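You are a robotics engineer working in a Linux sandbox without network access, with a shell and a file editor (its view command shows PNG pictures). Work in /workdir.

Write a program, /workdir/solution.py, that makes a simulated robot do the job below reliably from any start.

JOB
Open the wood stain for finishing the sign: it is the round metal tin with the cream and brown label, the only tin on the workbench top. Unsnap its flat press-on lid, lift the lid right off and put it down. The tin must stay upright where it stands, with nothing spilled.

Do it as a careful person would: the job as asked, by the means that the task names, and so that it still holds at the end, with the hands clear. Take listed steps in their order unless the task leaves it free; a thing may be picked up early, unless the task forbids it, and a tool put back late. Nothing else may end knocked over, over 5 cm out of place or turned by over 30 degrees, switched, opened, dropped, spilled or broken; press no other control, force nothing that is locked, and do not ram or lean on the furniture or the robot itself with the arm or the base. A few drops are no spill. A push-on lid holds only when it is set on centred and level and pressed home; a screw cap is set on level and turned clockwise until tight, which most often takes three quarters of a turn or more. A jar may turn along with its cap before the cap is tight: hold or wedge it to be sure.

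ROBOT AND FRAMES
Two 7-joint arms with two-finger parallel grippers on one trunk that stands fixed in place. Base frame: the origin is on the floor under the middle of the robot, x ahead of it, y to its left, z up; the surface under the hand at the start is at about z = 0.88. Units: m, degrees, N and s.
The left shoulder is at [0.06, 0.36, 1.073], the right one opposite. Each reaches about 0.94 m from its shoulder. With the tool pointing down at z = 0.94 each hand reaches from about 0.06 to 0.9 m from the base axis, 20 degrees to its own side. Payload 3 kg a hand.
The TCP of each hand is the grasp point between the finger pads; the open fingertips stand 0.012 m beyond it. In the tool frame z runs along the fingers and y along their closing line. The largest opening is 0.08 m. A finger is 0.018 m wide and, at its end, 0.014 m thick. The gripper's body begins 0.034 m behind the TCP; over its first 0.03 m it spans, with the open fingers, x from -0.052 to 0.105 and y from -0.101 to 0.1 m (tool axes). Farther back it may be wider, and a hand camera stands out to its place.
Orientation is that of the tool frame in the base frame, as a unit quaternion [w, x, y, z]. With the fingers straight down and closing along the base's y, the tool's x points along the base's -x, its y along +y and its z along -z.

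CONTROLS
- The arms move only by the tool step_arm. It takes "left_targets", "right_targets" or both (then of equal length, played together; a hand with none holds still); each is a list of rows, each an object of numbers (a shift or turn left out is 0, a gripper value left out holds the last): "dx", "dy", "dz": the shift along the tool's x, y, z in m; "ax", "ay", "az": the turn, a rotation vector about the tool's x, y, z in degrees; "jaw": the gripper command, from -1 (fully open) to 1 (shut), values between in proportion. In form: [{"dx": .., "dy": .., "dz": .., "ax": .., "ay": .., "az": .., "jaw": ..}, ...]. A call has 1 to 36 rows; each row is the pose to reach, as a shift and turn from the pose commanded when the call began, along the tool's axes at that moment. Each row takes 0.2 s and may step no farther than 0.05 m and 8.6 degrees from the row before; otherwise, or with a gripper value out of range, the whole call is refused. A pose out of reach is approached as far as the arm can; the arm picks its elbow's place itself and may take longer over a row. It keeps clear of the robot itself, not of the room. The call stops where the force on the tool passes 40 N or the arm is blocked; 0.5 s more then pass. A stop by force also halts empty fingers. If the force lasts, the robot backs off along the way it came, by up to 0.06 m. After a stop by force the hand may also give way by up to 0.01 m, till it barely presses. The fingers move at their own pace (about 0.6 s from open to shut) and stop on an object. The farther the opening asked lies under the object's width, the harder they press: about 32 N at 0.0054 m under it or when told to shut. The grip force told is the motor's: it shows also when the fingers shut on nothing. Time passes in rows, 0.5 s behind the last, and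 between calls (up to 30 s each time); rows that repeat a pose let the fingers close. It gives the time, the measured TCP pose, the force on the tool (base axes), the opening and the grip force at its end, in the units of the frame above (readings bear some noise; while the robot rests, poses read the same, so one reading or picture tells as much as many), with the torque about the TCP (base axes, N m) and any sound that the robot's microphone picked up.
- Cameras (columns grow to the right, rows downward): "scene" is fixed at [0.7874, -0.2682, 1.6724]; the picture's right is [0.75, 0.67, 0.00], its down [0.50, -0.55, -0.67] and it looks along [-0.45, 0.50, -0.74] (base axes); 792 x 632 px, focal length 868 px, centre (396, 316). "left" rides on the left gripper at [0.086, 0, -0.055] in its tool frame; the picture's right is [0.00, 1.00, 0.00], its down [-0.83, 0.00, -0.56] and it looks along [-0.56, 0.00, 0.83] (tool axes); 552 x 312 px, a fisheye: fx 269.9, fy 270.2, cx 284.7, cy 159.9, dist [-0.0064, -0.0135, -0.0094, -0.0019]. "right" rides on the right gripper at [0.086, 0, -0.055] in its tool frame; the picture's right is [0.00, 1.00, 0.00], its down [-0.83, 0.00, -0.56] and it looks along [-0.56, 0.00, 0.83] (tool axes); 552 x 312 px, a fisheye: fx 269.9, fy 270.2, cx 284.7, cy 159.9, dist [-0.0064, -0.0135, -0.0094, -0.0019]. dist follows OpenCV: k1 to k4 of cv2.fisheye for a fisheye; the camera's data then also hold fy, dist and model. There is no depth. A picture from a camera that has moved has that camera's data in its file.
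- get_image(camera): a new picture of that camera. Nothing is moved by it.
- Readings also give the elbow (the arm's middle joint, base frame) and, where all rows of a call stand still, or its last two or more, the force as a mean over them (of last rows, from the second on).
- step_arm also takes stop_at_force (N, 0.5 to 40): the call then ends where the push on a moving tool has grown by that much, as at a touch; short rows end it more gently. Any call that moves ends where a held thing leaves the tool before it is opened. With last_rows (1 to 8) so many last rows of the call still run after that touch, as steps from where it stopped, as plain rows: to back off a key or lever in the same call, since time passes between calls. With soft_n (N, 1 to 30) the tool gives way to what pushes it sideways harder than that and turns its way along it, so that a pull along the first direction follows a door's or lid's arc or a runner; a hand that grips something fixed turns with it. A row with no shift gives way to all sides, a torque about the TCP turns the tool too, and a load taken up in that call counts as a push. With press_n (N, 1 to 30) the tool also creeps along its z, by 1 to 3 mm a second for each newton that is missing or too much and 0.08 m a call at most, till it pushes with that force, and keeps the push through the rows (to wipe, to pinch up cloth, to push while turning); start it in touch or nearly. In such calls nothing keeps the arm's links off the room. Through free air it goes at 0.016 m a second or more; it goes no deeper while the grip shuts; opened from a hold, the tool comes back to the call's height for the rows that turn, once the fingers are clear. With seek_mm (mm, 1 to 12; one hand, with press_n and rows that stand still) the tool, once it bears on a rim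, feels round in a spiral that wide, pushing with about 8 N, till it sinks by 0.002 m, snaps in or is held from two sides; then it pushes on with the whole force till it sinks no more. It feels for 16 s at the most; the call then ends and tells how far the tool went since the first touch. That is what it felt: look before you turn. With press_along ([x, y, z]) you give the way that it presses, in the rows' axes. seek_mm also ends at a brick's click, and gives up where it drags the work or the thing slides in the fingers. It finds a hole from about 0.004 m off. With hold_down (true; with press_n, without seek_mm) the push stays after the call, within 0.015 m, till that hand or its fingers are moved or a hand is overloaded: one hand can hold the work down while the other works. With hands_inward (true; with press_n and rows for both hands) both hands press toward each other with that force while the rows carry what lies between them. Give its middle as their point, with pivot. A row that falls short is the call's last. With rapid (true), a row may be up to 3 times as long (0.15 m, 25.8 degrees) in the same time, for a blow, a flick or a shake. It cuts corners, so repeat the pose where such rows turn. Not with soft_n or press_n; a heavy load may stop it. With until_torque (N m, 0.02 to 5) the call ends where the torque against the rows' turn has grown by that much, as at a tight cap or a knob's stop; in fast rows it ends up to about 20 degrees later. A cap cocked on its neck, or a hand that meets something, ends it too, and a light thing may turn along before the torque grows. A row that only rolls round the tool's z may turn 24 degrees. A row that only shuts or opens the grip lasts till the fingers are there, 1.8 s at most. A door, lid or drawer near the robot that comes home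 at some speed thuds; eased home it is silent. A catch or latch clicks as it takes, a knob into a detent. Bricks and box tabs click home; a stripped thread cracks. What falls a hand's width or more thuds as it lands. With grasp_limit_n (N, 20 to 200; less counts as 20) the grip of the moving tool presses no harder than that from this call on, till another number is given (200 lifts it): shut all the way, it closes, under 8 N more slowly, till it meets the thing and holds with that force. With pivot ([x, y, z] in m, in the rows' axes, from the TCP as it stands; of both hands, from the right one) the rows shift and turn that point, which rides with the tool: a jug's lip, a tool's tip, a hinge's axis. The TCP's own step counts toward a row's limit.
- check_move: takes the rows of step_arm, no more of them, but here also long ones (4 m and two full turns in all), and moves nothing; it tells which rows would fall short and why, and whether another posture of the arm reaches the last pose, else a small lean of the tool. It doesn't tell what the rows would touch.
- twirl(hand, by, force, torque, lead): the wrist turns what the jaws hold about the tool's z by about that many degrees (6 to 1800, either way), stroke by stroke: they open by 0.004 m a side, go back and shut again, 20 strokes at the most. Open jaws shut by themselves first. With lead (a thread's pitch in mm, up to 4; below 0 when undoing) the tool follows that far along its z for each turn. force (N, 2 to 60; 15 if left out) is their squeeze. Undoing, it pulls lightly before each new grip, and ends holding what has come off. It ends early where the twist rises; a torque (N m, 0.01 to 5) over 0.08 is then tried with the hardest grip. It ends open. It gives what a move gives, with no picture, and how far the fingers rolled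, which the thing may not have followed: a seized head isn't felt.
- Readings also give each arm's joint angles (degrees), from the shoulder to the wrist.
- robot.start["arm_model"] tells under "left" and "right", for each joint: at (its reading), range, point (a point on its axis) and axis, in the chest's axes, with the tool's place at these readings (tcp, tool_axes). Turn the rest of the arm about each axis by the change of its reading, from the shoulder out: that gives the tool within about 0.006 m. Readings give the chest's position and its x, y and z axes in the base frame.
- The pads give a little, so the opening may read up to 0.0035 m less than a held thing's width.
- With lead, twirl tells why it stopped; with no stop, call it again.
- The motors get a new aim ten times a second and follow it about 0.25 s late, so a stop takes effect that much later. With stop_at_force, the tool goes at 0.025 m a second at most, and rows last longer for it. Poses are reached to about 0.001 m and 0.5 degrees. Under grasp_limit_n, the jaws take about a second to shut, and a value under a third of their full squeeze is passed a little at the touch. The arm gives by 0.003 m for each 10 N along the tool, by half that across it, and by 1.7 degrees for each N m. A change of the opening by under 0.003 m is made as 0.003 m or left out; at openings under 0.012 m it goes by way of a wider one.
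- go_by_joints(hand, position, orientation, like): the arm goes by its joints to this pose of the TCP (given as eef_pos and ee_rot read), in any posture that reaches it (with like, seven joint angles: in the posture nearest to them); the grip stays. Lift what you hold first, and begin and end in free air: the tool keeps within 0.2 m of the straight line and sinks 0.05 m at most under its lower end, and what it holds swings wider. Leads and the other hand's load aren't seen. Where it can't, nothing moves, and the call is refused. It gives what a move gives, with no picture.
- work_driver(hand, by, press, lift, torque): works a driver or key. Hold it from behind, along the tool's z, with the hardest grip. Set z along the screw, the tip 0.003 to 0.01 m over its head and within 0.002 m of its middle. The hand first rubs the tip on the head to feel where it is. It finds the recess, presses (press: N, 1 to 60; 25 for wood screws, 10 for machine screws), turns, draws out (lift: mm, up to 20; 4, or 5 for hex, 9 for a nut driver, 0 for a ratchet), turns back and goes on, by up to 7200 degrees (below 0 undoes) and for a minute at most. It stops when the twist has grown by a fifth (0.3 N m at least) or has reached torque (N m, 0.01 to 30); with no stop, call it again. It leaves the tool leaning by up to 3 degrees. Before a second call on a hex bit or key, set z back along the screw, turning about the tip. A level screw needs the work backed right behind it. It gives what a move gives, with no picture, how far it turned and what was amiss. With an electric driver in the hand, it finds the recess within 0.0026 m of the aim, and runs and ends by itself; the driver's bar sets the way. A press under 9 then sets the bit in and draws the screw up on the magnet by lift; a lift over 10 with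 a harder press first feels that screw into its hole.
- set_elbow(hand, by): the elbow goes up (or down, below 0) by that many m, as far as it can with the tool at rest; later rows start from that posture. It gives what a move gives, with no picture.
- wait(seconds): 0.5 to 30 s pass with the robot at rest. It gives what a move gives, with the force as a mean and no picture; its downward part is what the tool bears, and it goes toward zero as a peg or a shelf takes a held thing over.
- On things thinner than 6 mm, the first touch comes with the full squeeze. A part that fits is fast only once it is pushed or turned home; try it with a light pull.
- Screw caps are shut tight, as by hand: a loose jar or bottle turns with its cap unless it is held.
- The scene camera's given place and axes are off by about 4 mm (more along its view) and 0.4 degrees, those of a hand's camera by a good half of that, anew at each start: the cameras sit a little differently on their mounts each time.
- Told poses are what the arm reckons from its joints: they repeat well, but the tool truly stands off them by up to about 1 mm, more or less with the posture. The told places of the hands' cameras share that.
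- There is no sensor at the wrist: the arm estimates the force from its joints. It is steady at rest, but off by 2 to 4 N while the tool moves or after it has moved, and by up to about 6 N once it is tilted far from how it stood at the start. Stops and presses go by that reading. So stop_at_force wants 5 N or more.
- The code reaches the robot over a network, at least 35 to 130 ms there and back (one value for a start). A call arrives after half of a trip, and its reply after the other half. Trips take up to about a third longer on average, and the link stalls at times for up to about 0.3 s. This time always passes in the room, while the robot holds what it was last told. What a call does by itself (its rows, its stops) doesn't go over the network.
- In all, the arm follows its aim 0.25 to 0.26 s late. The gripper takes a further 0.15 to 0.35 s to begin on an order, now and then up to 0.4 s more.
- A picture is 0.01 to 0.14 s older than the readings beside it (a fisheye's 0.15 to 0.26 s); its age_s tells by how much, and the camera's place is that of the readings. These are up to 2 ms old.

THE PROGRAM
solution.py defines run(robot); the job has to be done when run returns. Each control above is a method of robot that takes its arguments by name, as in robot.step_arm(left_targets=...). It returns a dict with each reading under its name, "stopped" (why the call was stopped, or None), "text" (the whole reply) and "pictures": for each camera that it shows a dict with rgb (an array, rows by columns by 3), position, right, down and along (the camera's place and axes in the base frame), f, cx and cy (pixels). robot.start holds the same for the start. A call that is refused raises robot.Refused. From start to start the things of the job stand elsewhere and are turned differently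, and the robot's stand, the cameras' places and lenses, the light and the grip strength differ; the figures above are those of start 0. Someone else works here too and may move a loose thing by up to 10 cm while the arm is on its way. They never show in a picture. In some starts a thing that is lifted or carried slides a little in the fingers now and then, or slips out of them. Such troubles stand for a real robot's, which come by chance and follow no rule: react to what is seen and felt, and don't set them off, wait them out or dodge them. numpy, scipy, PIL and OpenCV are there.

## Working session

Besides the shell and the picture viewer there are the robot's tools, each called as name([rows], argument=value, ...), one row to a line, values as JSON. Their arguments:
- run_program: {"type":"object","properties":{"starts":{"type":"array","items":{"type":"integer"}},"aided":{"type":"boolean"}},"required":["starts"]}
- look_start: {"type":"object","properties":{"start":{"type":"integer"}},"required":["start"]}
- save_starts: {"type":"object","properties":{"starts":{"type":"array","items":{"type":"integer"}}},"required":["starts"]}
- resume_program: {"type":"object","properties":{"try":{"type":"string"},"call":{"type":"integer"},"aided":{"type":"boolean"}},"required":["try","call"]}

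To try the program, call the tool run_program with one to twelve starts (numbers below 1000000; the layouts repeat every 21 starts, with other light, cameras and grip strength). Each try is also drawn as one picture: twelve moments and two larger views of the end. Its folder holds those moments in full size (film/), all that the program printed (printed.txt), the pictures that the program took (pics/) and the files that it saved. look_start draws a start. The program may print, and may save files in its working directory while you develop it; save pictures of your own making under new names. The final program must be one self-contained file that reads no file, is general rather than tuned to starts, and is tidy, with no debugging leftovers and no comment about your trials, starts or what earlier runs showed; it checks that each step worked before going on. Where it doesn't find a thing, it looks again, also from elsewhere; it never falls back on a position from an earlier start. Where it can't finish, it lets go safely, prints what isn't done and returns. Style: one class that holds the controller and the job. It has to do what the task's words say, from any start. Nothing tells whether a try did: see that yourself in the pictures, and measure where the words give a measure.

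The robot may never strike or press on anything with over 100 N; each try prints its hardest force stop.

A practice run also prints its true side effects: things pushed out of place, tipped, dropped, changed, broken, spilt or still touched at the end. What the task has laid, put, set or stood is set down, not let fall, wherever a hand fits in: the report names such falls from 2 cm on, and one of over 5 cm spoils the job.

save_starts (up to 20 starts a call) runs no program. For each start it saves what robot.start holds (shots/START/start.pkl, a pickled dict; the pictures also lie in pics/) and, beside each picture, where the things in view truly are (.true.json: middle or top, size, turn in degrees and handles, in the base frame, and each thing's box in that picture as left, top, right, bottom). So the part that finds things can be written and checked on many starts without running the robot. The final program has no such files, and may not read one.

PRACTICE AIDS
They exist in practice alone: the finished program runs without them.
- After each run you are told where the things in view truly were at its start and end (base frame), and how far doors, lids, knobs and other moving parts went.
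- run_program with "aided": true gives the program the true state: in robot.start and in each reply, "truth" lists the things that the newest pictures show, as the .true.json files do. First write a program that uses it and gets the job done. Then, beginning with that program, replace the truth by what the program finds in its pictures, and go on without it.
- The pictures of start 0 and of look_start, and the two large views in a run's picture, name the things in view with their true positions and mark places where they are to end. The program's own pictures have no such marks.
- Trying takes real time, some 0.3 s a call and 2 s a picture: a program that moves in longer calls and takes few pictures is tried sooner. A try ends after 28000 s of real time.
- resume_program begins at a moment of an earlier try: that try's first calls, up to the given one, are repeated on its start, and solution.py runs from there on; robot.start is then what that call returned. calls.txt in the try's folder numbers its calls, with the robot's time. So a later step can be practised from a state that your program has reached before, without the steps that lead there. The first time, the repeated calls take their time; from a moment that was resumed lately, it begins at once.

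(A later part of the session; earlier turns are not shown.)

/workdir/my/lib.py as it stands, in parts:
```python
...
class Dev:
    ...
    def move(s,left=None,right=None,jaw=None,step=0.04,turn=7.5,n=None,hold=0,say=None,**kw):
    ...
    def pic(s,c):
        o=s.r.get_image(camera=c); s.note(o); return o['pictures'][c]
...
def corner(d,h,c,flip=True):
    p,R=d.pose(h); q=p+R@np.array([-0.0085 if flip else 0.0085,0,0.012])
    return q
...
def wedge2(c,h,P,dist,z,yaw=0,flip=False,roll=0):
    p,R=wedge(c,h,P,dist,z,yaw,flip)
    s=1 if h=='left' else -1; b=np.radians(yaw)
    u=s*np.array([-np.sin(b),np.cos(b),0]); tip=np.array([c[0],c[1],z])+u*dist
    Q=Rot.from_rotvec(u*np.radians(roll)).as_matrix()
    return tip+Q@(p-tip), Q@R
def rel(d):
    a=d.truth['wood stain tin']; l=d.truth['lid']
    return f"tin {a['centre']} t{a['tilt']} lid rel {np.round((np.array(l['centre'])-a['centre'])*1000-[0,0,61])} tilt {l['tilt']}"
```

```bash
cd /workdir && cat my/e3.py; cut -c1-220 runs/005_start0/printed.txt | head -24; cat my/e4.py; cut -c1-220 runs/006_start0/printed.txt | head -24
```

```text
def run(robot):
    d=Dev(robot); d.tr()
    c=np.array(d.truth['lid']['centre'])
    def both(P,dist,z,**kw): return d.move(left=side(c,'left',P,dist,z),right=side(c,'right',P,dist,z),**kw)
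    both(0,0.13,1.12,jaw=1.0)
    both(0,0.13,1.12,jaw=1.0,hold=3)
    # profile, shut fingers, level
    both(0,0.07,1.02)
    for z in [1.011,1.010,1.009,1.008,1.007,1.006,1.005,1.004,1.003,1.001,0.998,0.994,0.99,0.985,0.98,0.97]:
        both(0,0.058,z,hold=1)
        both(0,0.047,z,n=5,hold=2)
        L=d.last; l=np.array(L['left_eef_pos']); r=np.array(L['right_eef_pos'])
        print(f"z={z:.3f} zl={l[2]:.4f} zr={r[2]:.4f} half={(l[1]-r[1])/2-0.012:.4f} mid={(l[1]+r[1])/2:.4f}",L['left_ft_force'],L['right_ft_force'])
        both(0,0.058,z,n=2)
    d.pic('left'); d.tr()
    both(0,0.030,0.97,n=12,hold=2); d.short('wall')
    for z in (0.972,0.974,0.976,0.978,0.98,0.982):
        both(0,0.030,z,hold=2); d.short(f'{z}')
    d.pic('left'); d.tr()
    both(0,0.030,0.97,n=6,hold=2); d.short('down')
    both(0,0.07,0.97,n=6,hold=2); d.short('free')
    both(0,0.07,0.98,n=5,hold=2); d.short('free up')
    truth wood stain tin [0.541, 0.048, 0.938] yaw -9.0 tilt 0 [0.88, 0.997]
    truth lid [0.541, 0.048, 0.999] yaw -9.0 tilt 0 [0.998, 1.001]
z=1.011 zl=1.0112 zr=1.0109 half=0.0470 mid=0.0478 [-3.8, 3.5, 0.2] [1.7, -0.2, 0.9]
z=1.010 zl=1.0100 zr=1.0098 half=0.0470 mid=0.0479 [-3.6, 3.3, -0.3] [1.0, -1.4, 1.7]
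z=1.009 zl=1.0089 zr=1.0082 half=0.0515 mid=0.0478 [-4.8, 12.9, -0.9] [0.4, -7.9, 2.0]
z=1.008 zl=1.0077 zr=1.0070 half=0.0516 mid=0.0476 [-5.0, 12.0, -0.2] [0.0, -9.1, 0.7]
z=1.007 zl=1.0064 zr=1.0065 half=0.0517 mid=0.0476 [-4.7, 9.1, -0.8] [0.4, -8.8, 1.5]
z=1.006 zl=1.0057 zr=1.0056 half=0.0514 mid=0.0476 [-4.4, 9.4, 1.4] [0.0, -9.0, 2.3]
z=1.005 zl=1.0050 zr=1.0049 half=0.0523 mid=0.0482 [-2.2, 11.7, 0.6] [-0.9, -12.1, 3.0]
z=1.004 zl=1.0043 zr=1.0041 half=0.0520 mid=0.0481 [-3.5, 11.8, 0.5] [-2.1, -12.0, 3.0]
z=1.003 zl=1.0031 zr=1.0030 half=0.0521 mid=0.0481 [-4.8, 11.5, 0.5] [-1.1, -11.0, 3.3]
z=1.001 zl=1.0014 zr=1.0007 half=0.0520 mid=0.0479 [-6.1, 11.2, 1.5] [-1.5, -10.5, 4.3]
z=0.998 zl=0.9981 zr=0.9980 half=0.0521 mid=0.0480 [-5.2, 11.3, 1.3] [-1.8, -10.8, 2.7]
z=0.994 zl=0.9944 zr=0.9941 half=0.0520 mid=0.0481 [-2.7, 13.3, 0.6] [-1.0, -11.0, 3.3]
z=0.990 zl=0.9901 zr=0.9903 half=0.0520 mid=0.0483 [-5.0, 13.6, 1.2] [-1.1, -10.5, 2.5]
z=0.985 zl=0.9849 zr=0.9853 half=0.0521 mid=0.0479 [-4.5, 13.4, 0.8] [-2.0, -10.8, 2.8]
z=0.980 zl=0.9800 zr=0.9803 half=0.0520 mid=0.0476 [-3.7, 12.1, 1.2] [-2.3, -11.4, 2.1]
z=0.970 zl=0.9706 zr=0.9702 half=0.0519 mid=0.0478 [-6.7, 12.2, 1.5] [-1.3, -9.9, 2.5]
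    truth wood stain tin [0.548, 0.048, 0.938] yaw -11.0 tilt 0 [0.88, 0.997]
    truth lid [0.548, 0.048, 0.999] yaw -11.0 tilt 0 [0.998, 1.001]
STOP stopped in row 12 (left hand): the force on the tool passed its limit at 40 N (the readings are from after the stop); the commanded pose is now the measured one
[wall] l p=[0.5444 0.1119 0.9705] e=[0. 0. 0.] F=[-3.2  2.6 -1.1] g=0.0095 | r p=[ 0.5447 -0.0163  0.9703] e=[0. 0. 0.] F=[-0.7 -2.1  2.8] g=0.0 |  ['stops so far: 1, the hardest at 40 N', 'stopped in row 12 (left hand):
STOP stopped in row 3 (left hand): the force on the tool passed its limit at 43 N (the readings are from after the stop); the commanded pose is now the measured one
[0.972] l p=[0.5455 0.1117 0.9707] e=[0. 0. 0.] F=[-4.7  4.4  0.9] g=0.0 | r p=[ 0.5469 -0.0163  0.9704] e=[0. 0. 0.] F=[-0.7 -2.6  3.1] g=0.0 |  ['stops so far: 2, the hardest at 43 N', 'stopped in row 3 (left hand): th
def run(robot):
    d=Dev(robot); d.tr()
    c=np.array(d.truth['lid']['centre'])
    def both(P,dist,z,**kw): return d.move(left=side(c,'left',P,dist,z),right=side(c,'right',P,dist,z),**kw)
    both(0,0.13,1.12,jaw=0.25)
    both(0,0.07,1.02)
    both(0,0.06,0.96,hold=2); d.short('free')
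    both(0,0.06,0.97,n=5,hold=2); d.short('free up')
    both(0,0.038,0.97,n=12,hold=2); d.short('wall')
    for z in (0.972,0.974,0.976,0.978,0.98,0.982):
        both(0,0.038,z,hold=2); d.short(f'{z}')
    d.pic('left'); d.tr()
    both(0,0.038,0.97,n=6,hold=2); d.short('down')
    both(0,0.06,0.97,n=6,hold=2); d.short('free')
    both(0,0.06,1.0065,hold=2); d.short('free')
    both(0,0.038,1.0065,n=12,hold=2); d.short('lid')
    for z in np.arange(1.0075,1.025,0.0015):
        both(0,0.038,z,hold=2); d.short(f'{z:.4f}')
    d.pic('left'); d.tr()
    truth wood stain tin [0.541, 0.048, 0.938] yaw -9.0 tilt 0 [0.88, 0.997]
    truth lid [0.541, 0.048, 0.999] yaw -9.0 tilt 0 [0.998, 1.001]
[free] l p=[0.541  0.1197 0.9605] e=[ 0.  -0.3  0.5] F=[-4.   1.6 -0.4] g=0.0306 | r p=[ 0.5405 -0.0246  0.96  ] e=[-0.5 -0.6  0. ] F=[-0.8  1.9  1.9] g=0.0302 |  
[free up] l p=[0.5413 0.1199 0.9703] e=[ 0.3 -0.1  0.3] F=[-4.5  2.3 -1.3] g=0.0306 | r p=[ 0.5404 -0.0244  0.9699] e=[-0.6 -0.4 -0.1] F=[0.4 1.1 0.6] g=0.0302 |  
[wall] l p=[0.5426 0.1099 0.97  ] e=[ 1.6 11.9  0. ] F=[-7.7 27.7  2.7] g=0.031 | r p=[ 0.5431 -0.0139  0.9695] e=[  2.1 -11.9  -0.5] F=[ -0.5 -25.1   5.2] g=0.0306 |  
[0.972] l p=[0.5428 0.1099 0.97  ] e=[ 1.8 11.9 -2. ] F=[-7.2 27.3 -2.4] g=0.0308 | r p=[ 0.5433 -0.0139  0.9695] e=[  2.3 -11.9  -2.5] F=[  0.6 -24.2   0.6] g=0.0308 |  
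[0.974] l p=[0.5428 0.1096 0.9708] e=[ 1.8 11.6 -3.2] F=[-5.6 27.  -5. ] g=0.0306 | r p=[ 0.5436 -0.0144  0.9703] e=[  2.6 -12.4  -3.7] F=[  1.6 -23.4  -2.4] g=0.0306 |  
[0.976] l p=[0.5429 0.1098 0.9729] e=[ 1.9 11.8 -3.1] F=[-5.6 25.9 -5.7] g=0.0308 | r p=[ 0.5439 -0.014   0.9724] e=[  2.9 -12.   -3.6] F=[  1.4 -23.1  -3.3] g=0.0306 |  
[0.978] l p=[0.5429 0.11   0.9753] e=[ 1.9 12.  -2.7] F=[-5.5 26.6 -5.6] g=0.0308 | r p=[ 0.544  -0.014   0.9748] e=[  3.  -12.   -3.2] F=[  2.2 -22.   -2.5] g=0.0306 |  
[0.98] l p=[0.5431 0.1097 0.9772] e=[ 2.1 11.7 -2.8] F=[-5.2 26.5 -5.1] g=0.0308 | r p=[ 0.5441 -0.0142  0.9768] e=[  3.1 -12.2  -3.2] F=[  1.3 -22.7  -1.8] g=0.0306 |  
[0.982] l p=[0.543  0.1095 0.979 ] e=[ 2.  11.5 -3. ] F=[-4.7 25.9 -5.6] g=0.0308 | r p=[ 0.5439 -0.0147  0.979 ] e=[  2.9 -12.7  -3. ] F=[  0.8 -22.7  -2. ] g=0.0306 |  
    truth wood stain tin [0.543, 0.048, 0.947] yaw -9.0 tilt 1 [0.888, 1.007]
    truth lid [0.544, 0.048, 1.008] yaw -9.0 tilt 1 [1.006, 1.011]
[down] l p=[0.5426 0.1101 0.9698] e=[ 1.6 12.1 -0.2] F=[-6.2 27.   3.1] g=0.0308 | r p=[ 0.5435 -0.0139  0.9698] e=[  2.5 -11.9  -0.2] F=[  0.5 -22.1   4.5] g=0.0308 |  
[free] l p=[0.541  0.1197 0.9698] e=[ 0.  -0.3 -0.2] F=[-4.2  0.9 -0.4] g=0.0306 | r p=[ 0.5407 -0.0238  0.97  ] e=[-0.3  0.2  0. ] F=[0.6 1.7 2.1] g=0.0302 |  
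[free] l p=[0.5409 0.1199 1.0066] e=[-0.1 -0.1  0.1] F=[-4.2  1.1 -1. ] g=0.0306 | r p=[ 0.5407 -0.0238  1.0061] e=[-0.3  0.2 -0.4] F=[-0.2  1.   1.4] g=0.0302 |  
[lid] l p=[0.543  0.1085 1.0061] e=[ 2.  10.5 -0.4] F=[-4.9 23.9  0. ] g=0.0319 | r p=[ 0.5432 -0.0128  1.0058] e=[  2.2 -10.8  -0.7] F=[  0.2 -20.8   2.5] g=0.0315 |  
[1.0075] l p=[0.5431 0.1085 1.0072] e=[ 2.1 10.5 -0.3] F=[-4.8 24.2 -0.4] g=0.0319 | r p=[ 0.5432 -0.0128  1.0063] e=[  2.2 -10.8  -1.2] F=[  0.1 -20.5   1.5] g=0.0315 |  
[1.0090] l p=[0.5433 0.1087 1.0082] e=[ 2.3 10.7 -0.8] F=[-4.9 24.  -0.8] g=0.0319 | r p=[ 0.5435 -0.0129  1.0072] e=[  2.5 -10.9  -1.8] F=[  0.  -20.3   1.7] g=0.0315 |  
[1.0105] l p=[0.5408 0.0975 1.011 ] e=[-0.2 -0.5  0.5] F=[-3.4  1.8  0.2] g=0.0306 | r p=[ 0.5405 -0.0017  1.0101] e=[-0.5  0.3 -0.4] F=[ 0.2 -0.6  0.3] g=0.0302 |  
[1.0120] l p=[0.5409 0.0977 1.012 ] e=[-0.1 -0.3 -0. ] F=[-3.6  2.7 -0.6] g=0.0306 | r p=[ 0.5406 -0.0021  1.0119] e=[-0.4 -0.1 -0.1] F=[-0.3 -0.1  0.3] g=0.0302 |  
[1.0135] l p=[0.5409 0.0977 1.0135] e=[-0.1 -0.3 -0. ] F=[-4.5  2.7 -0.3] g=0.0306 | r p=[ 0.5409 -0.0019  1.0131] e=[-0.1  0.1 -0.4] F=[-0.1  0.9  0.2] g=0.0302 |  
[1.0150] l p=[0.5408 0.0977 1.0154] e=[-0.2 -0.3  0.4] F=[-4.2  2.  -0.8] g=0.0306 | r p=[ 0.5408 -0.002   1.015 ] e=[-0.2 -0.  -0. ] F=[ 0.   0.5 -0.3] g=0.0302 |  
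[1.0165] l p=[0.541  0.0976 1.0163] e=[ 0.  -0.4 -0.2] F=[-4.1  1.6 -0.9] g=0.0306 | r p=[ 0.5407 -0.0022  1.0161] e=[-0.3 -0.2 -0.4] F=[ 0.2  0.1 -0.5] g=0.0302 |  
```

```bash
cd /workdir && cat my/crop.py; python3 - <<'EOF'
import cv2,numpy as np
a=cv2.imread('start0/pics/000_left.png'); b=cv2.imread('runs/017_start2/pics/023_left.png'); s=cv2.imread('shots/0/pics/000_scene.png') if False else None
A=cv2.resize(a[190:312,60:500],None,fx=2.5,fy=2.5,interpolation=cv2.INTER_CUBIC)
B=cv2.resize(b[190:312,60:500],None,fx=2.5,fy=2.5,interpolation=cv2.INTER_CUBIC)
f=cv2.imread('runs/012_start0/film/04_%s'%[x for x in __import__('os').listdir('runs/012_start0/film') if x.startswith('04_')][0][3:])
print(f.shape)
cv2.imwrite('my/a.png',np.vstack([A,B]))
EOF
ls runs/012_start0/film runs/012_start0/pics | tr '\n' ' '
```

```text
import json,pickle,numpy as np,cv2
tiles=[]
for i in range(20):
    t=json.load(open(f'shots/{i}/pics/000_scene.true.json'))['things']
    s=pickle.load(open(f'shots/{i}/start.pkl','rb'))
    o=[o for o in t if o['name']=='wood stain tin'][0]
    print(i,o['centre'],o.get('box'))
    if 'box' not in o: continue
    b=o['box']; cx,cy=(b[0]+b[2])//2,(b[1]+b[3])//2
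    im=cv2.copyMakeBorder(s['pictures']['scene']['rgb'],200,200,200,200,0)
    c=im[cy+200-110:cy+200+110,cx+200-90:cx+200+90]
    c=cv2.resize(c,None,fx=2,fy=2,interpolation=cv2.INTER_CUBIC)
    cv2.putText(c,str(i),(5,25),0,0.8,(255,0,0),2)
    tiles.append(c)
while len(tiles)%5: tiles.append(np.zeros_like(tiles[0]))
rows=[np.hstack(tiles[k:k+5]) for k in range(0,len(tiles),5)]
cv2.imwrite('my/a.png',np.vstack(rows[:2])[...,::-1]);cv2.imwrite('my/b.png',np.vstack(rows[2:])[...,::-1])
(400, 640, 3)
runs/012_start0/film: 00_0s.png 01_6s.png 02_12s.png 03_17s.png 04_23s.png 05_28s.png 06_39s.png 07_46s.png 08_51s.png 09_57s.png 10_63s.png 11_66s.png  runs/012_start0/pics: 000_left.json 000_left.png 000_right.json 000_right.png 000_scene.json 000_scene.png 015_right.json 015_right.png 022_right.json 022_right.png 024_right.json 024_right.png 036_right.json 036_right.png 043_right.json 043_right.png 046_right.json 046_right.png 058_right.json 058_right.png 065_right.json 065_right.png 067_right.json 067_right.png 
```

View /workdir/my/a.png

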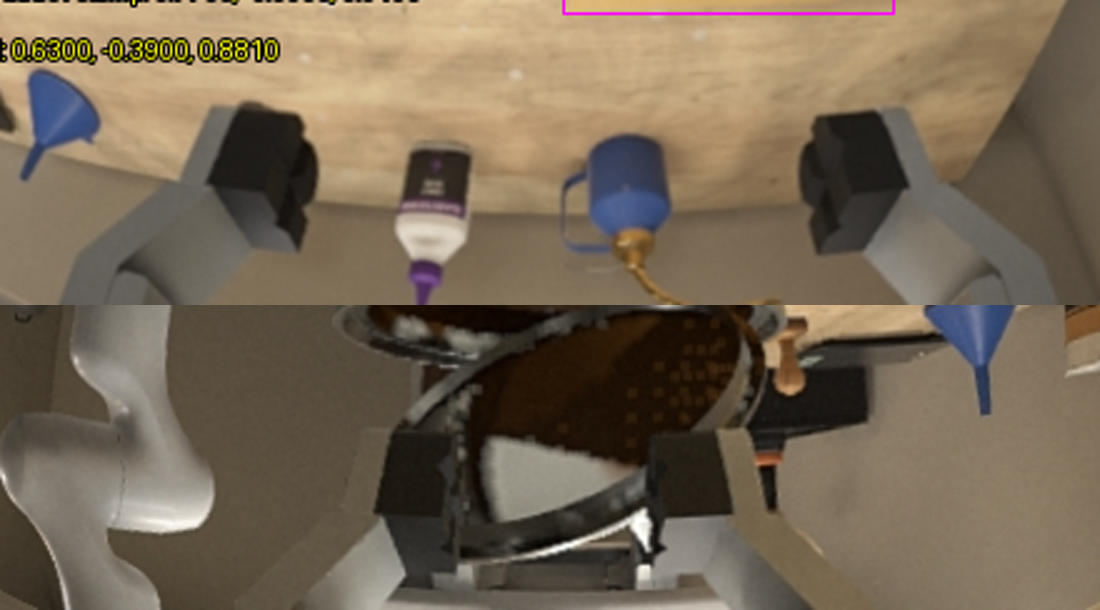

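View /workdir/runs/016_start2/film.png

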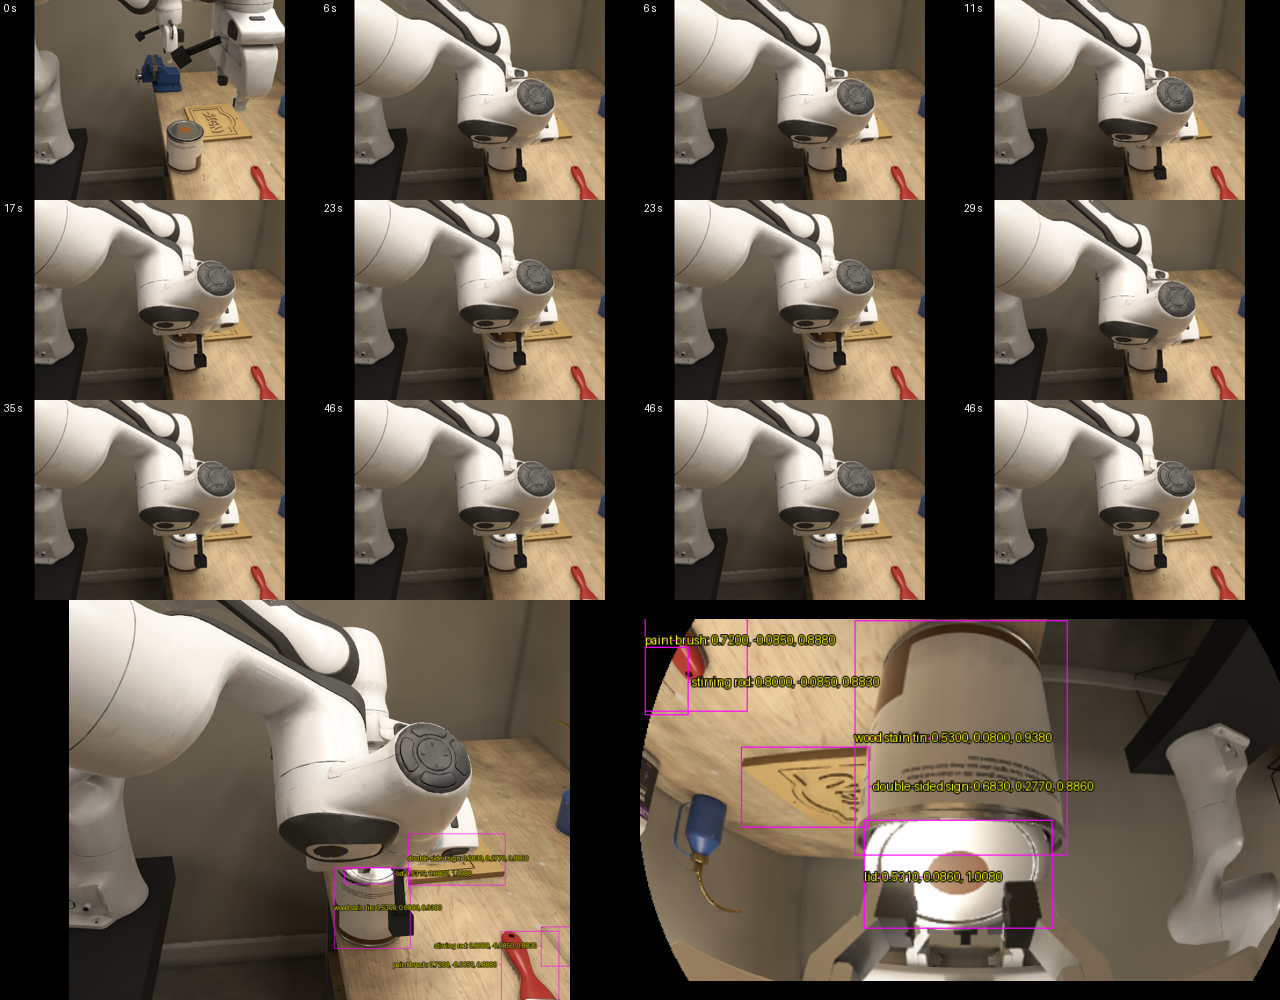

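```bash
cd /workdir && cat > my/e17.py <<'EOF'
def run(robot):
    d=Dev(robot)
    P=58; FL=True
    c=np.array(d.truth['lid']['centre'])
    def both(dist,z,roll=0,**kw): return d.move(left=wedge2(c,'left',P,dist,z,0,FL,roll),right=wedge2(c,'right',P,dist,z,0,FL,roll),**kw)
    def half(): return (corner(d,'left',c,FL)[1]-corner(d,'right',c,FL)[1])*500
    def zz(): return '%.1f/%.1f'%tuple(corner(d,h,c,FL)[2]*1000-990 for h in ('left','right'))
    def H(): return (d.last['left_ft_force'][1]-d.last['right_ft_force'][1])/2
    def st(t): d.pic('left'); print(t,'half %.1f H %.0f z'%(half(),H()),zz(),rel(d)[-30:])
    both(0.13,1.12,jaw=1); both(0.07,1.02); d.pic('left')
    c=np.array(d.truth['lid']['centre'])
    both(0.057,0.9983,hold=2)
    both(0.0495,0.9983,n=6,hold=1)
    both(0.0495,0.9960,n=2,hold=1); t='seat %.1f '%half()+zz()
    both(0.047,0.9963,n=2,hold=1)
    for r in np.arange(0.046,0.0345,-0.002):
        h=H(); o=both(r,0.997,hold=1)
        if o['stopped'] or 'pop' in o['text']: break
    print(t,'POP' if 'pop' in o['text'] else 'NOPOP','after H=%.0f'%h)
    if 'pop' not in o['text']: print(zz(),half()); return
    both(0.038,0.999,n=2,hold=1); st('sq')
    both(0.039,1.03,n=8,hold=1); st('up')
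EOF
cat my/lib.py my/e17.py > solution.py
```

```text
(no output)
```

run_program(starts=[0,1,2,3,4,5], aided=true)

```text
start 0: the program ran to its end; ended at 16 s after 13 calls; force stops 0; side effects: stain tin/cap is still touched; picture: runs/019_start0/film.png
truly, at the start (base frame, m): wood stain tin middle [0.541, 0.048, 0.938], turned -9.0 degrees; lid middle [0.541, 0.048, 0.999], turned -9.0 degrees; pencil middle [0.57, -0.15, 0.884], turned -78.0 degrees; index card middle [0.63, -0.39, 0.881], turned -86.0 degrees; double-sided sign middle [0.683, 0.401, 0.886], turned -88.0 degrees; rubber stamp middle [0.77, -0.39, 0.919], turned -90.0 degrees; paint brush middle [0.72, 0.039, 0.888], turned -95.0 degrees
truly, at the end (base frame, m): wood stain tin middle [0.541, 0.049, 0.938], turned -11.0 degrees; lid middle [0.541, 0.049, 1.046], turned -11.0 degrees; pencil middle [0.57, -0.15, 0.884], turned -78.0 degrees; paint brush middle [0.72, 0.039, 0.888], turned -95.0 degrees; stirring rod middle [0.8, 0.039, 0.883], turned -85.0 degrees; double-sided sign middle [0.683, 0.401, 0.886], turned -88.0 degrees; paper cup middle [0.95, -0.021, 0.936], turned 0.0 degrees
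seat 51.5 7.2/7.3 POP after H=13
sq half 43.7 H 15 z 12.3/11.9 0 lid rel [ 0.  0. 18.] tilt 3
up half 43.1 H 11 z 40.9/39.3 0 lid rel [ 1.  0. 47.] tilt 3

start 1: the program ran to its end; ended at 17 s after 14 calls; force stops 1, the hardest at 40 N; side effects: stain tin/cap is still touched; picture: runs/019_start1/film.png
truly, at the start (base frame, m): wood stain tin middle [0.527, -0.036, 0.938], turned 175.0 degrees; lid middle [0.527, -0.036, 0.999], turned 175.0 degrees; index card middle [0.63, -0.44, 0.881], turned -86.0 degrees; pencil middle [0.57, -0.2, 0.884], turned -78.0 degrees; rubber stamp middle [0.77, -0.44, 0.919], turned -90.0 degrees; double-sided sign middle [0.683, 0.315, 0.886], turned -88.0 degrees; paint brush middle [0.72, -0.047, 0.888], turned -95.0 degrees; steel parts dish middle [0.66, -0.64, 0.901], turned 0.0 degrees; stirring rod middle [0.8, -0.047, 0.883], turned -85.0 degrees
truly, at the end (base frame, m): wood stain tin middle [0.527, -0.036, 0.938], turned 169.0 degrees; lid middle [0.525, -0.032, 1.04], turned 169.0 degrees; pencil middle [0.57, -0.2, 0.884], turned -78.0 degrees; paint brush middle [0.72, -0.047, 0.888], turned -95.0 degrees; stirring rod middle [0.8, -0.047, 0.883], turned -85.0 degrees; double-sided sign middle [0.683, 0.315, 0.886], turned -88.0 degrees; paper cup middle [0.95, -0.107, 0.936], turned 0.0 degrees; rubber stamp middle [0.77, -0.44, 0.919], turned -90.0 degrees
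STOP stopped in row 2 (right hand): the force on the tool passed its limit at 40 N (the readings are from after the stop); the commanded pose is now the measured one
seat 52.1 7.7/7.2 POP after H=17
sq half 46.2 H 19 z 11.0/10.3 0 lid rel [-1.  3. 12.] tilt 7
up half 45.9 H 17 z 40.5/38.5 0 lid rel [-2.  4. 41.] tilt 8

start 2: the program ran to its end; ended at 15 s after 13 calls; force stops 0; side effects: stain tin/cap is still touched; picture: runs/019_start2/film.png
truly, at the start (base frame, m): wood stain tin middle [0.527, 0.08, 0.938], turned 99.0 degrees; lid middle [0.527, 0.08, 0.999], turned 99.0 degrees; double-sided sign middle [0.683, 0.277, 0.886], turned -88.0 degrees; vice jaw middle [0.485, 0.62, 0.95], slid to -0.0 (shut 0.0, open 0.08); pencil middle [0.57, -0.2, 0.884], turned -78.0 degrees; vice screw bar middle [0.41, 0.62, 0.926], turned to -0.0 degrees (shut 0.0, open 200.0); paint brush middle [0.72, -0.085, 0.888], turned -95.0 degrees; stirring rod middle [0.8, -0.085, 0.883], turned -85.0 degrees
truly, at the end (base frame, m): wood stain tin middle [0.526, 0.08, 0.938], turned 101.0 degrees; lid middle [0.525, 0.079, 1.045], turned 101.0 degrees; double-sided sign middle [0.683, 0.277, 0.886], turned -88.0 degrees; paint brush middle [0.72, -0.085, 0.888], turned -95.0 degrees; stirring rod middle [0.8, -0.085, 0.883], turned -85.0 degrees
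truly, parts that move: vice jaw slides from 0 (shut) to 80 (open) mm: -0 at the start, -0 to -0 on the way, -0 at the end; vice screw bar turns from 0 (shut) to 200 (open) degrees: -0 at the start, -0 to -0 on the way, -0 at the end
seat 51.8 7.0/7.0 POP after H=13
sq half 43.9 H 14 z 11.7/12.0 0 lid rel [ 0. -1. 17.] tilt 4
up half 43.4 H 10 z 39.9/40.0 0 lid rel [-1. -1. 46.] tilt 7

start 3: the program ran to its end; ended at 16 s after 13 calls; force stops 0; side effects: stain tin/cap is still touched; picture: runs/019_start3/film.png
truly, at the start (base frame, m): wood stain tin middle [0.65, -0.057, 0.938], turned 0.0 degrees; double-sided sign middle [0.683, 0.145, 0.886], turned -88.0 degrees; lid middle [0.65, -0.057, 0.999], turned 0.0 degrees; pencil middle [0.57, -0.25, 0.884], turned -78.0 degrees; paint brush middle [0.72, -0.217, 0.888], turned -95.0 degrees; index card middle [0.63, -0.49, 0.881], turned -86.0 degrees; stirring rod middle [0.8, -0.217, 0.883], turned -85.0 degrees; rubber stamp middle [0.77, -0.49, 0.919], turned -90.0 degrees; vice jaw middle [0.485, 0.57, 0.95], slid to -0.0 (shut 0.0, open 0.08)
truly, at the end (base frame, m): wood stain tin middle [0.65, -0.057, 0.938], turned 0.0 degrees; lid middle [0.649, -0.06, 1.043], turned 1.0 degrees; paint brush middle [0.72, -0.217, 0.888], turned -95.0 degrees; double-sided sign middle [0.683, 0.145, 0.886], turned -88.0 degrees; pencil middle [0.57, -0.25, 0.884], turned -78.0 degrees; stirring rod middle [0.8, -0.217, 0.883], turned -85.0 degrees; glue bottle middle [0.98, 0.07, 0.967], turned -90.0 degrees; paper cup middle [0.95, -0.277, 0.936], turned 0.0 degrees; index card middle [0.63, -0.49, 0.881], turned -86.0 degrees; rubber stamp middle [0.77, -0.49, 0.919], turned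 -90.0 degrees; oil can middle [0.98, 0.28, 0.973], turned -80.0 degrees
truly, parts that move: vice jaw slides from 0 (shut) to 80 (open) mm: -0 at the start, -0 to -0 on the way, -0 at the end
seat 52.7 7.8/7.9 POP after H=14
sq half 45.2 H 16 z 12.6/12.3 0 lid rel [-1. -3. 16.] tilt 5
up half 45.0 H 13 z 39.4/41.2 0 lid rel [-1. -3. 44.] tilt 6

start 4: the program ran to its end; ended at 16 s after 14 calls; force stops 0; side effects: stain tin/cap is still touched; picture: runs/019_start4/film.png
truly, at the start (base frame, m): wood stain tin middle [0.599, -0.029, 0.938], turned -36.0 degrees; lid middle [0.599, -0.029, 0.999], turned -36.0 degrees; pencil middle [0.57, -0.2, 0.884], turned -78.0 degrees; index card middle [0.63, -0.44, 0.881], turned -86.0 degrees; double-sided sign middle [0.761, 0.222, 0.886], turned -88.0 degrees; rubber stamp middle [0.77, -0.44, 0.919], turned -90.0 degrees; paint brush middle [0.798, -0.14, 0.888], turned -95.0 degrees; right workbench drawer middle [0.667, -0.329, 0.759], slid to 0.0 (shut 0.0, open 0.385); stirring rod middle [0.878, -0.14, 0.883], turned -85.0 degrees; glue bottle middle [0.98, 0.12, 0.967], turned -90.0 degrees; steel parts dish middle [0.66, -0.64, 0.901], turned 0.0 degrees; funnel middle [0.98, -0.37, 0.942], turned 0.0 degrees
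truly, at the end (base frame, m): wood stain tin middle [0.599, -0.029, 0.938], turned -34.0 degrees; lid middle [0.598, -0.028, 1.045], turned -33.0 degrees; pencil middle [0.57, -0.2, 0.884], turned -78.0 degrees; paint brush middle [0.798, -0.14, 0.888], turned -95.0 degrees; double-sided sign middle [0.761, 0.222, 0.886], turned -88.0 degrees; stirring rod middle [0.878, -0.14, 0.883], turned -85.0 degrees; right workbench drawer middle [0.667, -0.329, 0.759], slid to 0.0 (shut 0.0, open 0.385); index card middle [0.63, -0.44, 0.881], turned -86.0 degrees; glue bottle middle [0.98, 0.12, 0.967], turned -90.0 degrees; rubber stamp middle [0.77, -0.44, 0.919], turned -90.0 degrees
truly, parts that move: right workbench drawer slides from 0 (shut) to 385 (open) mm: 0 at the start, 0 to 0 on the way, 0 at the end
seat 52.2 7.6/6.8 POP after H=17
sq half 44.0 H 14 z 12.5/11.9 0 lid rel [-1.  1. 19.] tilt 2
up half 43.8 H 11 z 40.1/39.7 0 lid rel [-1.  1. 46.] tilt 1

start 5: the program ran to its end; ended at 18 s after 14 calls; force stops 0; side effects: stain tin/cap is still touched; picture: runs/019_start5/film.png
truly, at the start (base frame, m): wood stain tin middle [0.626, 0.063, 0.938], turned 75.0 degrees; lid middle [0.626, 0.063, 0.999], turned 75.0 degrees; double-sided sign middle [0.738, 0.272, 0.886], turned -88.0 degrees; pencil middle [0.57, -0.15, 0.884], turned -78.0 degrees; paint brush middle [0.775, -0.09, 0.888], turned -95.0 degrees; vice jaw middle [0.485, 0.67, 0.95], slid to -0.0 (shut 0.0, open 0.08); stirring rod middle [0.855, -0.09, 0.883], turned -85.0 degrees; vice screw bar middle [0.41, 0.67, 0.926], turned to -0.0 degrees (shut 0.0, open 200.0); index card middle [0.63, -0.39, 0.881], turned -86.0 degrees; rubber stamp middle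 [0.77, -0.39, 0.919], turned -90.0 degrees
truly, at the end (base frame, m): wood stain tin middle [0.627, 0.063, 0.938], turned 76.0 degrees; lid middle [0.626, 0.064, 1.044], turned 79.0 degrees; pencil middle [0.57, -0.15, 0.884], turned -78.0 degrees; paint brush middle [0.775, -0.09, 0.888], turned -95.0 degrees; double-sided sign middle [0.738, 0.272, 0.886], turned -88.0 degrees; stirring rod middle [0.855, -0.09, 0.883], turned -85.0 degrees; glue bottle middle [0.98, 0.17, 0.967], turned -90.0 degrees; paper cup middle [1.005, -0.15, 0.936], turned 0.0 degrees; rubber stamp middle [0.77, -0.39, 0.919], turned -90.0 degrees; oil can middle [0.98, 0.38, 0.973], turned -80.0 degrees
truly, parts that move: vice jaw slides from 0 (shut) to 80 (open) mm: -0 at the start, -0 to -0 on the way, -0 at the end; vice screw bar turns from 0 (shut) to 200 (open) degrees: -0 at the start, -0 to -0 on the way, -0 at the end
seat 51.9 7.5/8.1 POP after H=16
sq half 44.4 H 13 z 12.1/12.8 0 lid rel [-1.  1. 17.] tilt 2
up half 43.4 H 9 z 39.8/39.7 0 lid rel [-1.  1. 45.] tilt 2
```

```bash
cd /workdir && cat > my/maps.py <<'EOF'
import json,glob,numpy as np,cv2
def things(i):
    T={}
    for j in (i,i+21):
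        for f in glob.glob(f'shots/{j}/pics/*.true.json'):
            for t in json.load(open(f))['things']: T.setdefault(t['name'],t)
    return T
if __name__=='__main__':
    tiles=[];S=300
    names={}
    for i in range(21):
        T=things(i); im=np.full((int(0.85*S),int(1.5*S),3),255,np.uint8)
        P=lambda x,y:(int((0.75-y)*S),int((1.2-x)*S))
        for n,t in T.items():
            if 'size' not in t or 'centre' not in t: continue
            names[n]=t['size']
            if t['centre'][2]<0.87 or n=='lid': continue
            a=np.radians(t.get('yaw',0)); R=np.array([[np.cos(a),-np.sin(a)],[np.sin(a),np.cos(a)]])
            q=np.array([[1,1],[1,-1],[-1,-1],[-1,1]])*np.array(t['size'][:2])/2@R.T+t['centre'][:2]
            col=(0,0,255) if n=='wood stain tin' else (0,0,0) if t['size'][2]>0.02 else (0,160,0)
            cv2.polylines(im,[np.array([P(*p) for p in q])],True,col,1)
        cv2.line(im,P(0.5,0.7),P(0.5,-0.7),(200,200,200)); cv2.line(im,P(0.8,0.7),P(0.8,-0.7),(200,200,200));cv2.line(im,P(0.4,0),P(1.2,0),(200,200,200))
        cv2.putText(im,str(i),(5,20),0,0.6,(255,0,0),2); cv2.rectangle(im,(0,0),(im.shape[1]-1,im.shape[0]-1),(0,0,0))
        tiles.append(im)
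    while len(tiles)%4: tiles.append(np.zeros_like(tiles[0]))
    cv2.imwrite('my/a.png',np.vstack([np.hstack(tiles[k:k+4]) for k in range(0,len(tiles),4)]))
    print(names)
EOF
python3 my/maps.py
```

```text
{'wood stain tin': [0.106, 0.106, 0.117], 'lid': [0.105, 0.105, 0.004], 'pencil': [0.172, 0.008, 0.008], 'index card': [0.127, 0.076, 0.002], 'double-sided sign': [0.221, 0.192, 0.012], 'rubber stamp': [0.062, 0.032, 0.078], 'paint brush': [0.22, 0.051, 0.017], 'stirring rod': [0.25, 0.007, 0.007], 'paper cup': [0.09, 0.088, 0.112], 'funnel': [0.135, 0.115, 0.125], 'steel parts dish': [0.15, 0.146, 0.042], 'glue bottle': [0.066, 0.042, 0.175], 'oil can': [0.186, 0.078, 0.186]}
```

View /workdir/my/a.png

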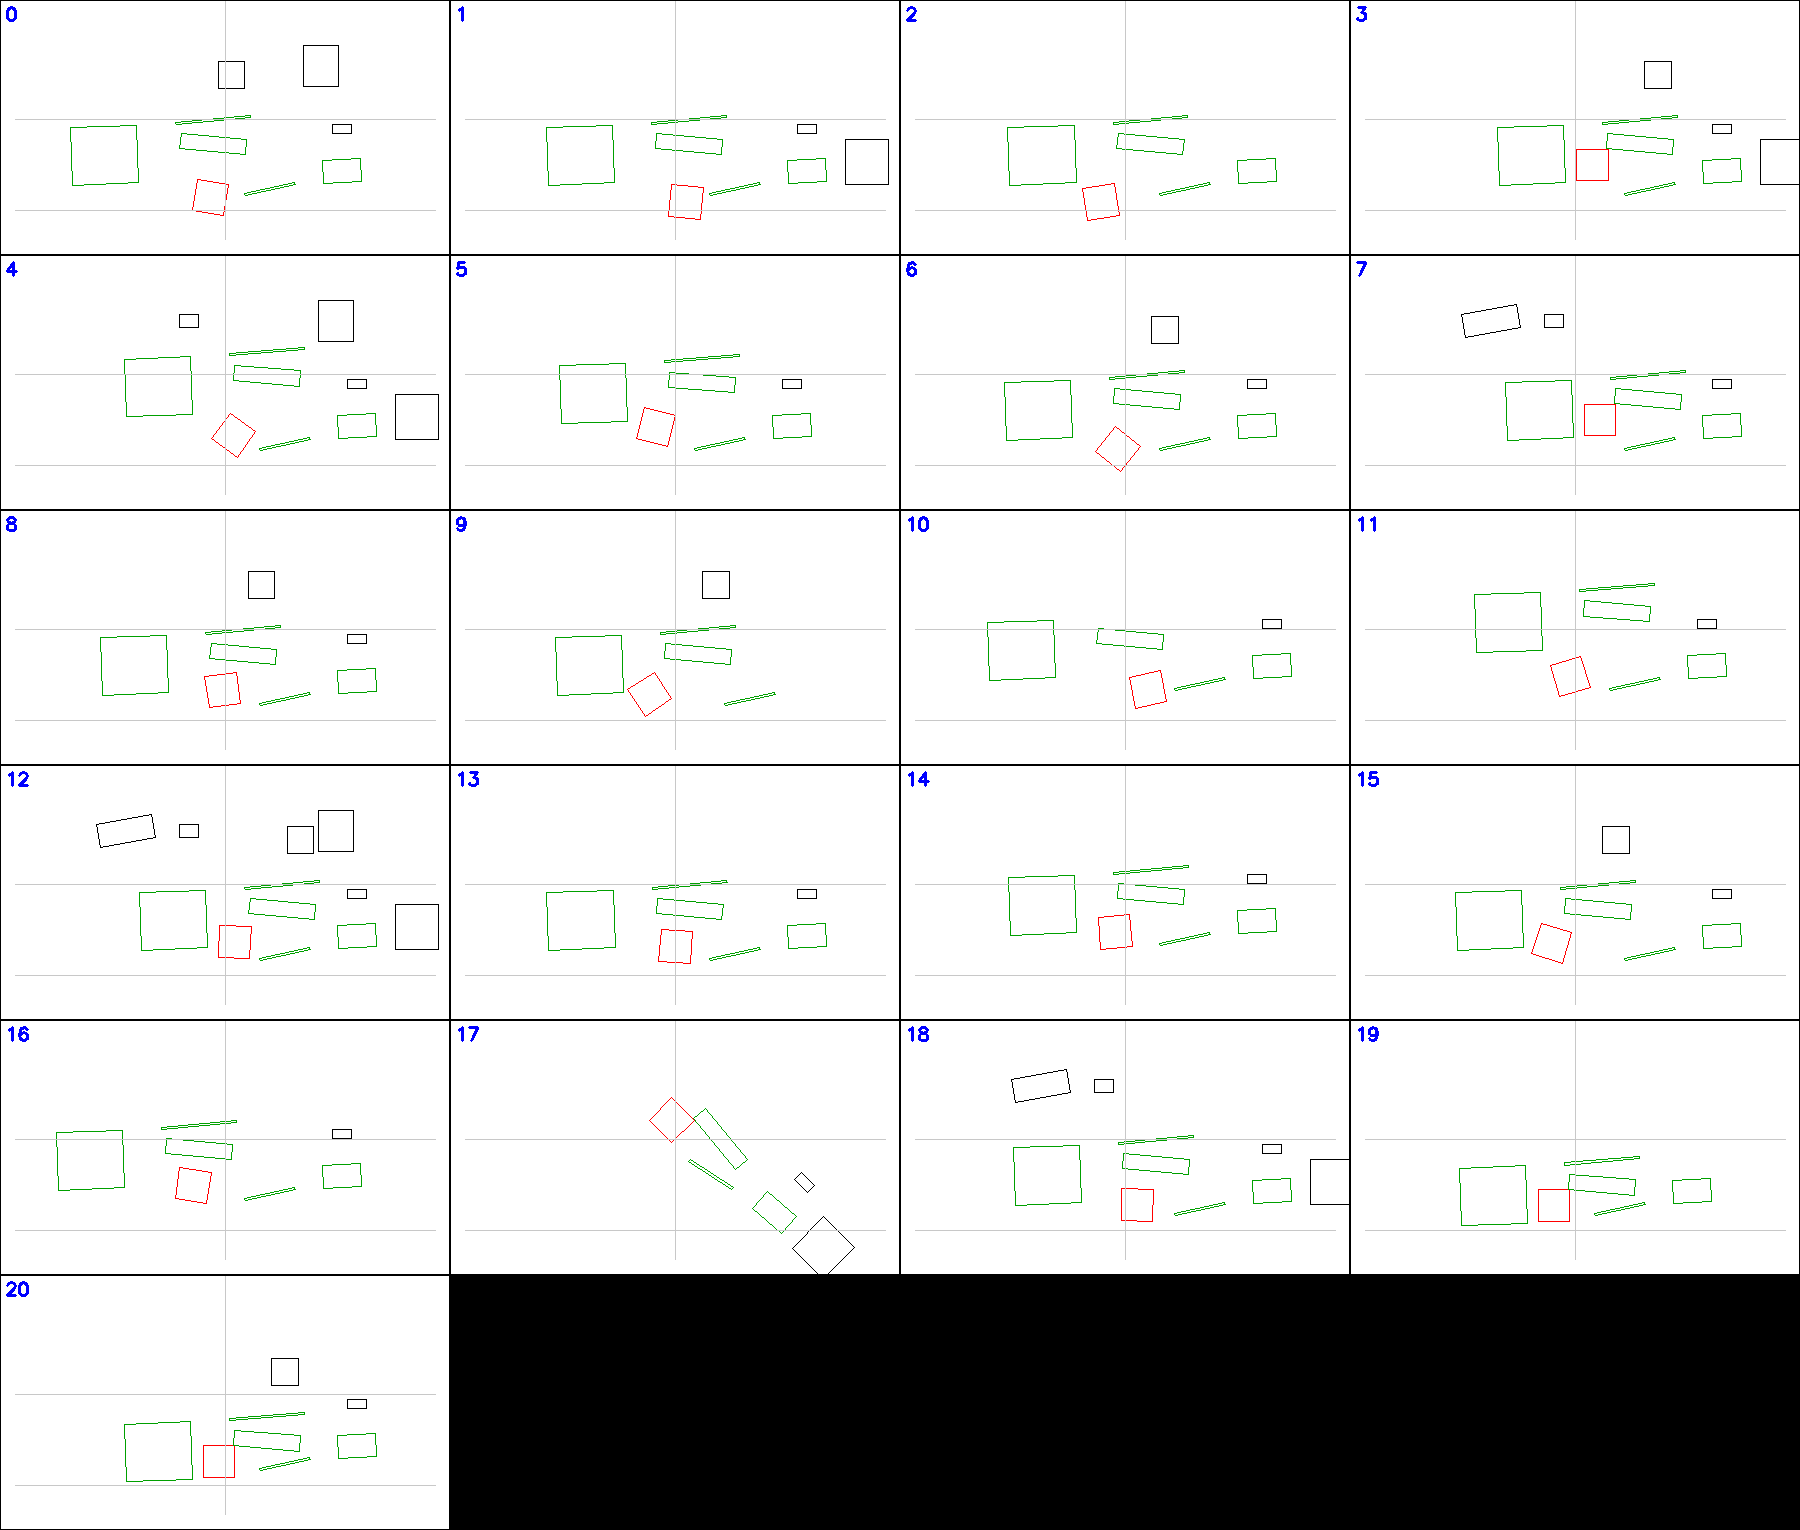

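```bash
cd /workdir && cat > my/vis.py <<'EOF'
import numpy as np, cv2, pickle, json, glob
def project(cam,X):
    Y=(np.asarray(X,float)-cam['position'])@np.array([cam['right'],cam['down'],cam['along']]).T
    x,y,z=Y[...,0],Y[...,1],Y[...,2]
    if cam.get('dist') is not None and 'fish' in str(cam.get('model')):
        r=np.hypot(x,y)+1e-12; t=np.arctan2(r,z); k=cam['dist']
        s=t*(1+k[0]*t**2+k[1]*t**4+k[2]*t**6+k[3]*t**8)/r; ok=t<1.15
    else:
        s=1/np.maximum(z,1e-6); ok=z>0.01
    u=cam['cx']+cam['f']*x*s; v=cam['cy']+cam.get('fy',cam['f'])*y*s
    h,w=cam['rgb'].shape[:2]
    return u,v,ok&(u>=0)&(u<=w-1)&(v>=0)&(v<=h-1)
def ortho(cam,z,x0=0.35,x1=1.1,y0=-0.65,y1=0.65,res=0.002):
    xs=np.arange(x1,x0,-res); ys=np.arange(y1,y0,-res)
    X=np.stack([*np.meshgrid(xs,ys,indexing='ij'),np.full((len(xs),len(ys)),z)],-1)
    u,v,ok=project(cam,X)
    im=cv2.remap(cam['rgb'],u.astype(np.float32),v.astype(np.float32),cv2.INTER_LINEAR); im[~ok]=0
    return im,ok
def start(i): return pickle.load(open(f'shots/{i}/start.pkl','rb'))
def loadpic(path):
    j=json.load(open(path.replace('.png','.json'))); j['rgb']=cv2.imread(path)[...,::-1].copy(); return j
EOF
python3 - <<'EOF'
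import sys; sys.path.insert(0,'my')
from vis import *
s=start(3); print({k:(v if k!='rgb' else v.shape) for k,v in s['pictures']['left'].items()}); print({k:(v if k!='rgb' else v.shape) for k,v in s['pictures']['scene'].items()})
print(open('runs/019_start0/pics/003_left.json').read()[:600])
rows=[]
for i in (3,17,10):
    s=start(i); rows.append(np.hstack([ortho(s['pictures'][c],0.88)[0] for c in ('left','right','scene')]))
cv2.imwrite('my/a.png',np.vstack(rows)[...,::-1])
EOF
```

```text
{'position': array([0.4965, 0.1939, 1.2167]), 'right': array([ 1.5e-03,  1.0e+00, -3.0e-04]), 'down': array([ 0.827 , -0.0011,  0.5622]), 'along': array([ 0.5622, -0.0011, -0.827 ]), 'f': 269.9, 'cx': 284.7, 'cy': 159.9, 'fy': 270.2, 'dist': array([-0.0064, -0.0135, -0.0094, -0.0019]), 'model': 'fisheye', 'age_s': 0.17, 'rgb': (312, 552, 3)}
{'position': array([0.893 , 0.4897, 1.9447]), 'right': array([-0.8302,  0.5574,  0.    ]), 'down': array([ 0.4356,  0.6487, -0.6241]), 'along': array([-0.3479, -0.5181, -0.7814]), 'f': 868.2, 'cx': 396.0, 'cy': 316.0, 'age_s': 0.087, 'rgb': (632, 792, 3)}
{"position": [0.5408, 0.2325, 1.027], "right": [1.0, -0.0007, -0.0016], "down": [0.0012, -0.4036, 0.9149], "along": [-0.0013, -0.9149, -0.4036], "f": 269.9, "cx": 284.7, "cy": 159.9, "fy": 270.2, "dist": [-0.0064, -0.0135, -0.0094, -0.0019], "model": "fisheye", "age_s": 0.212}
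```

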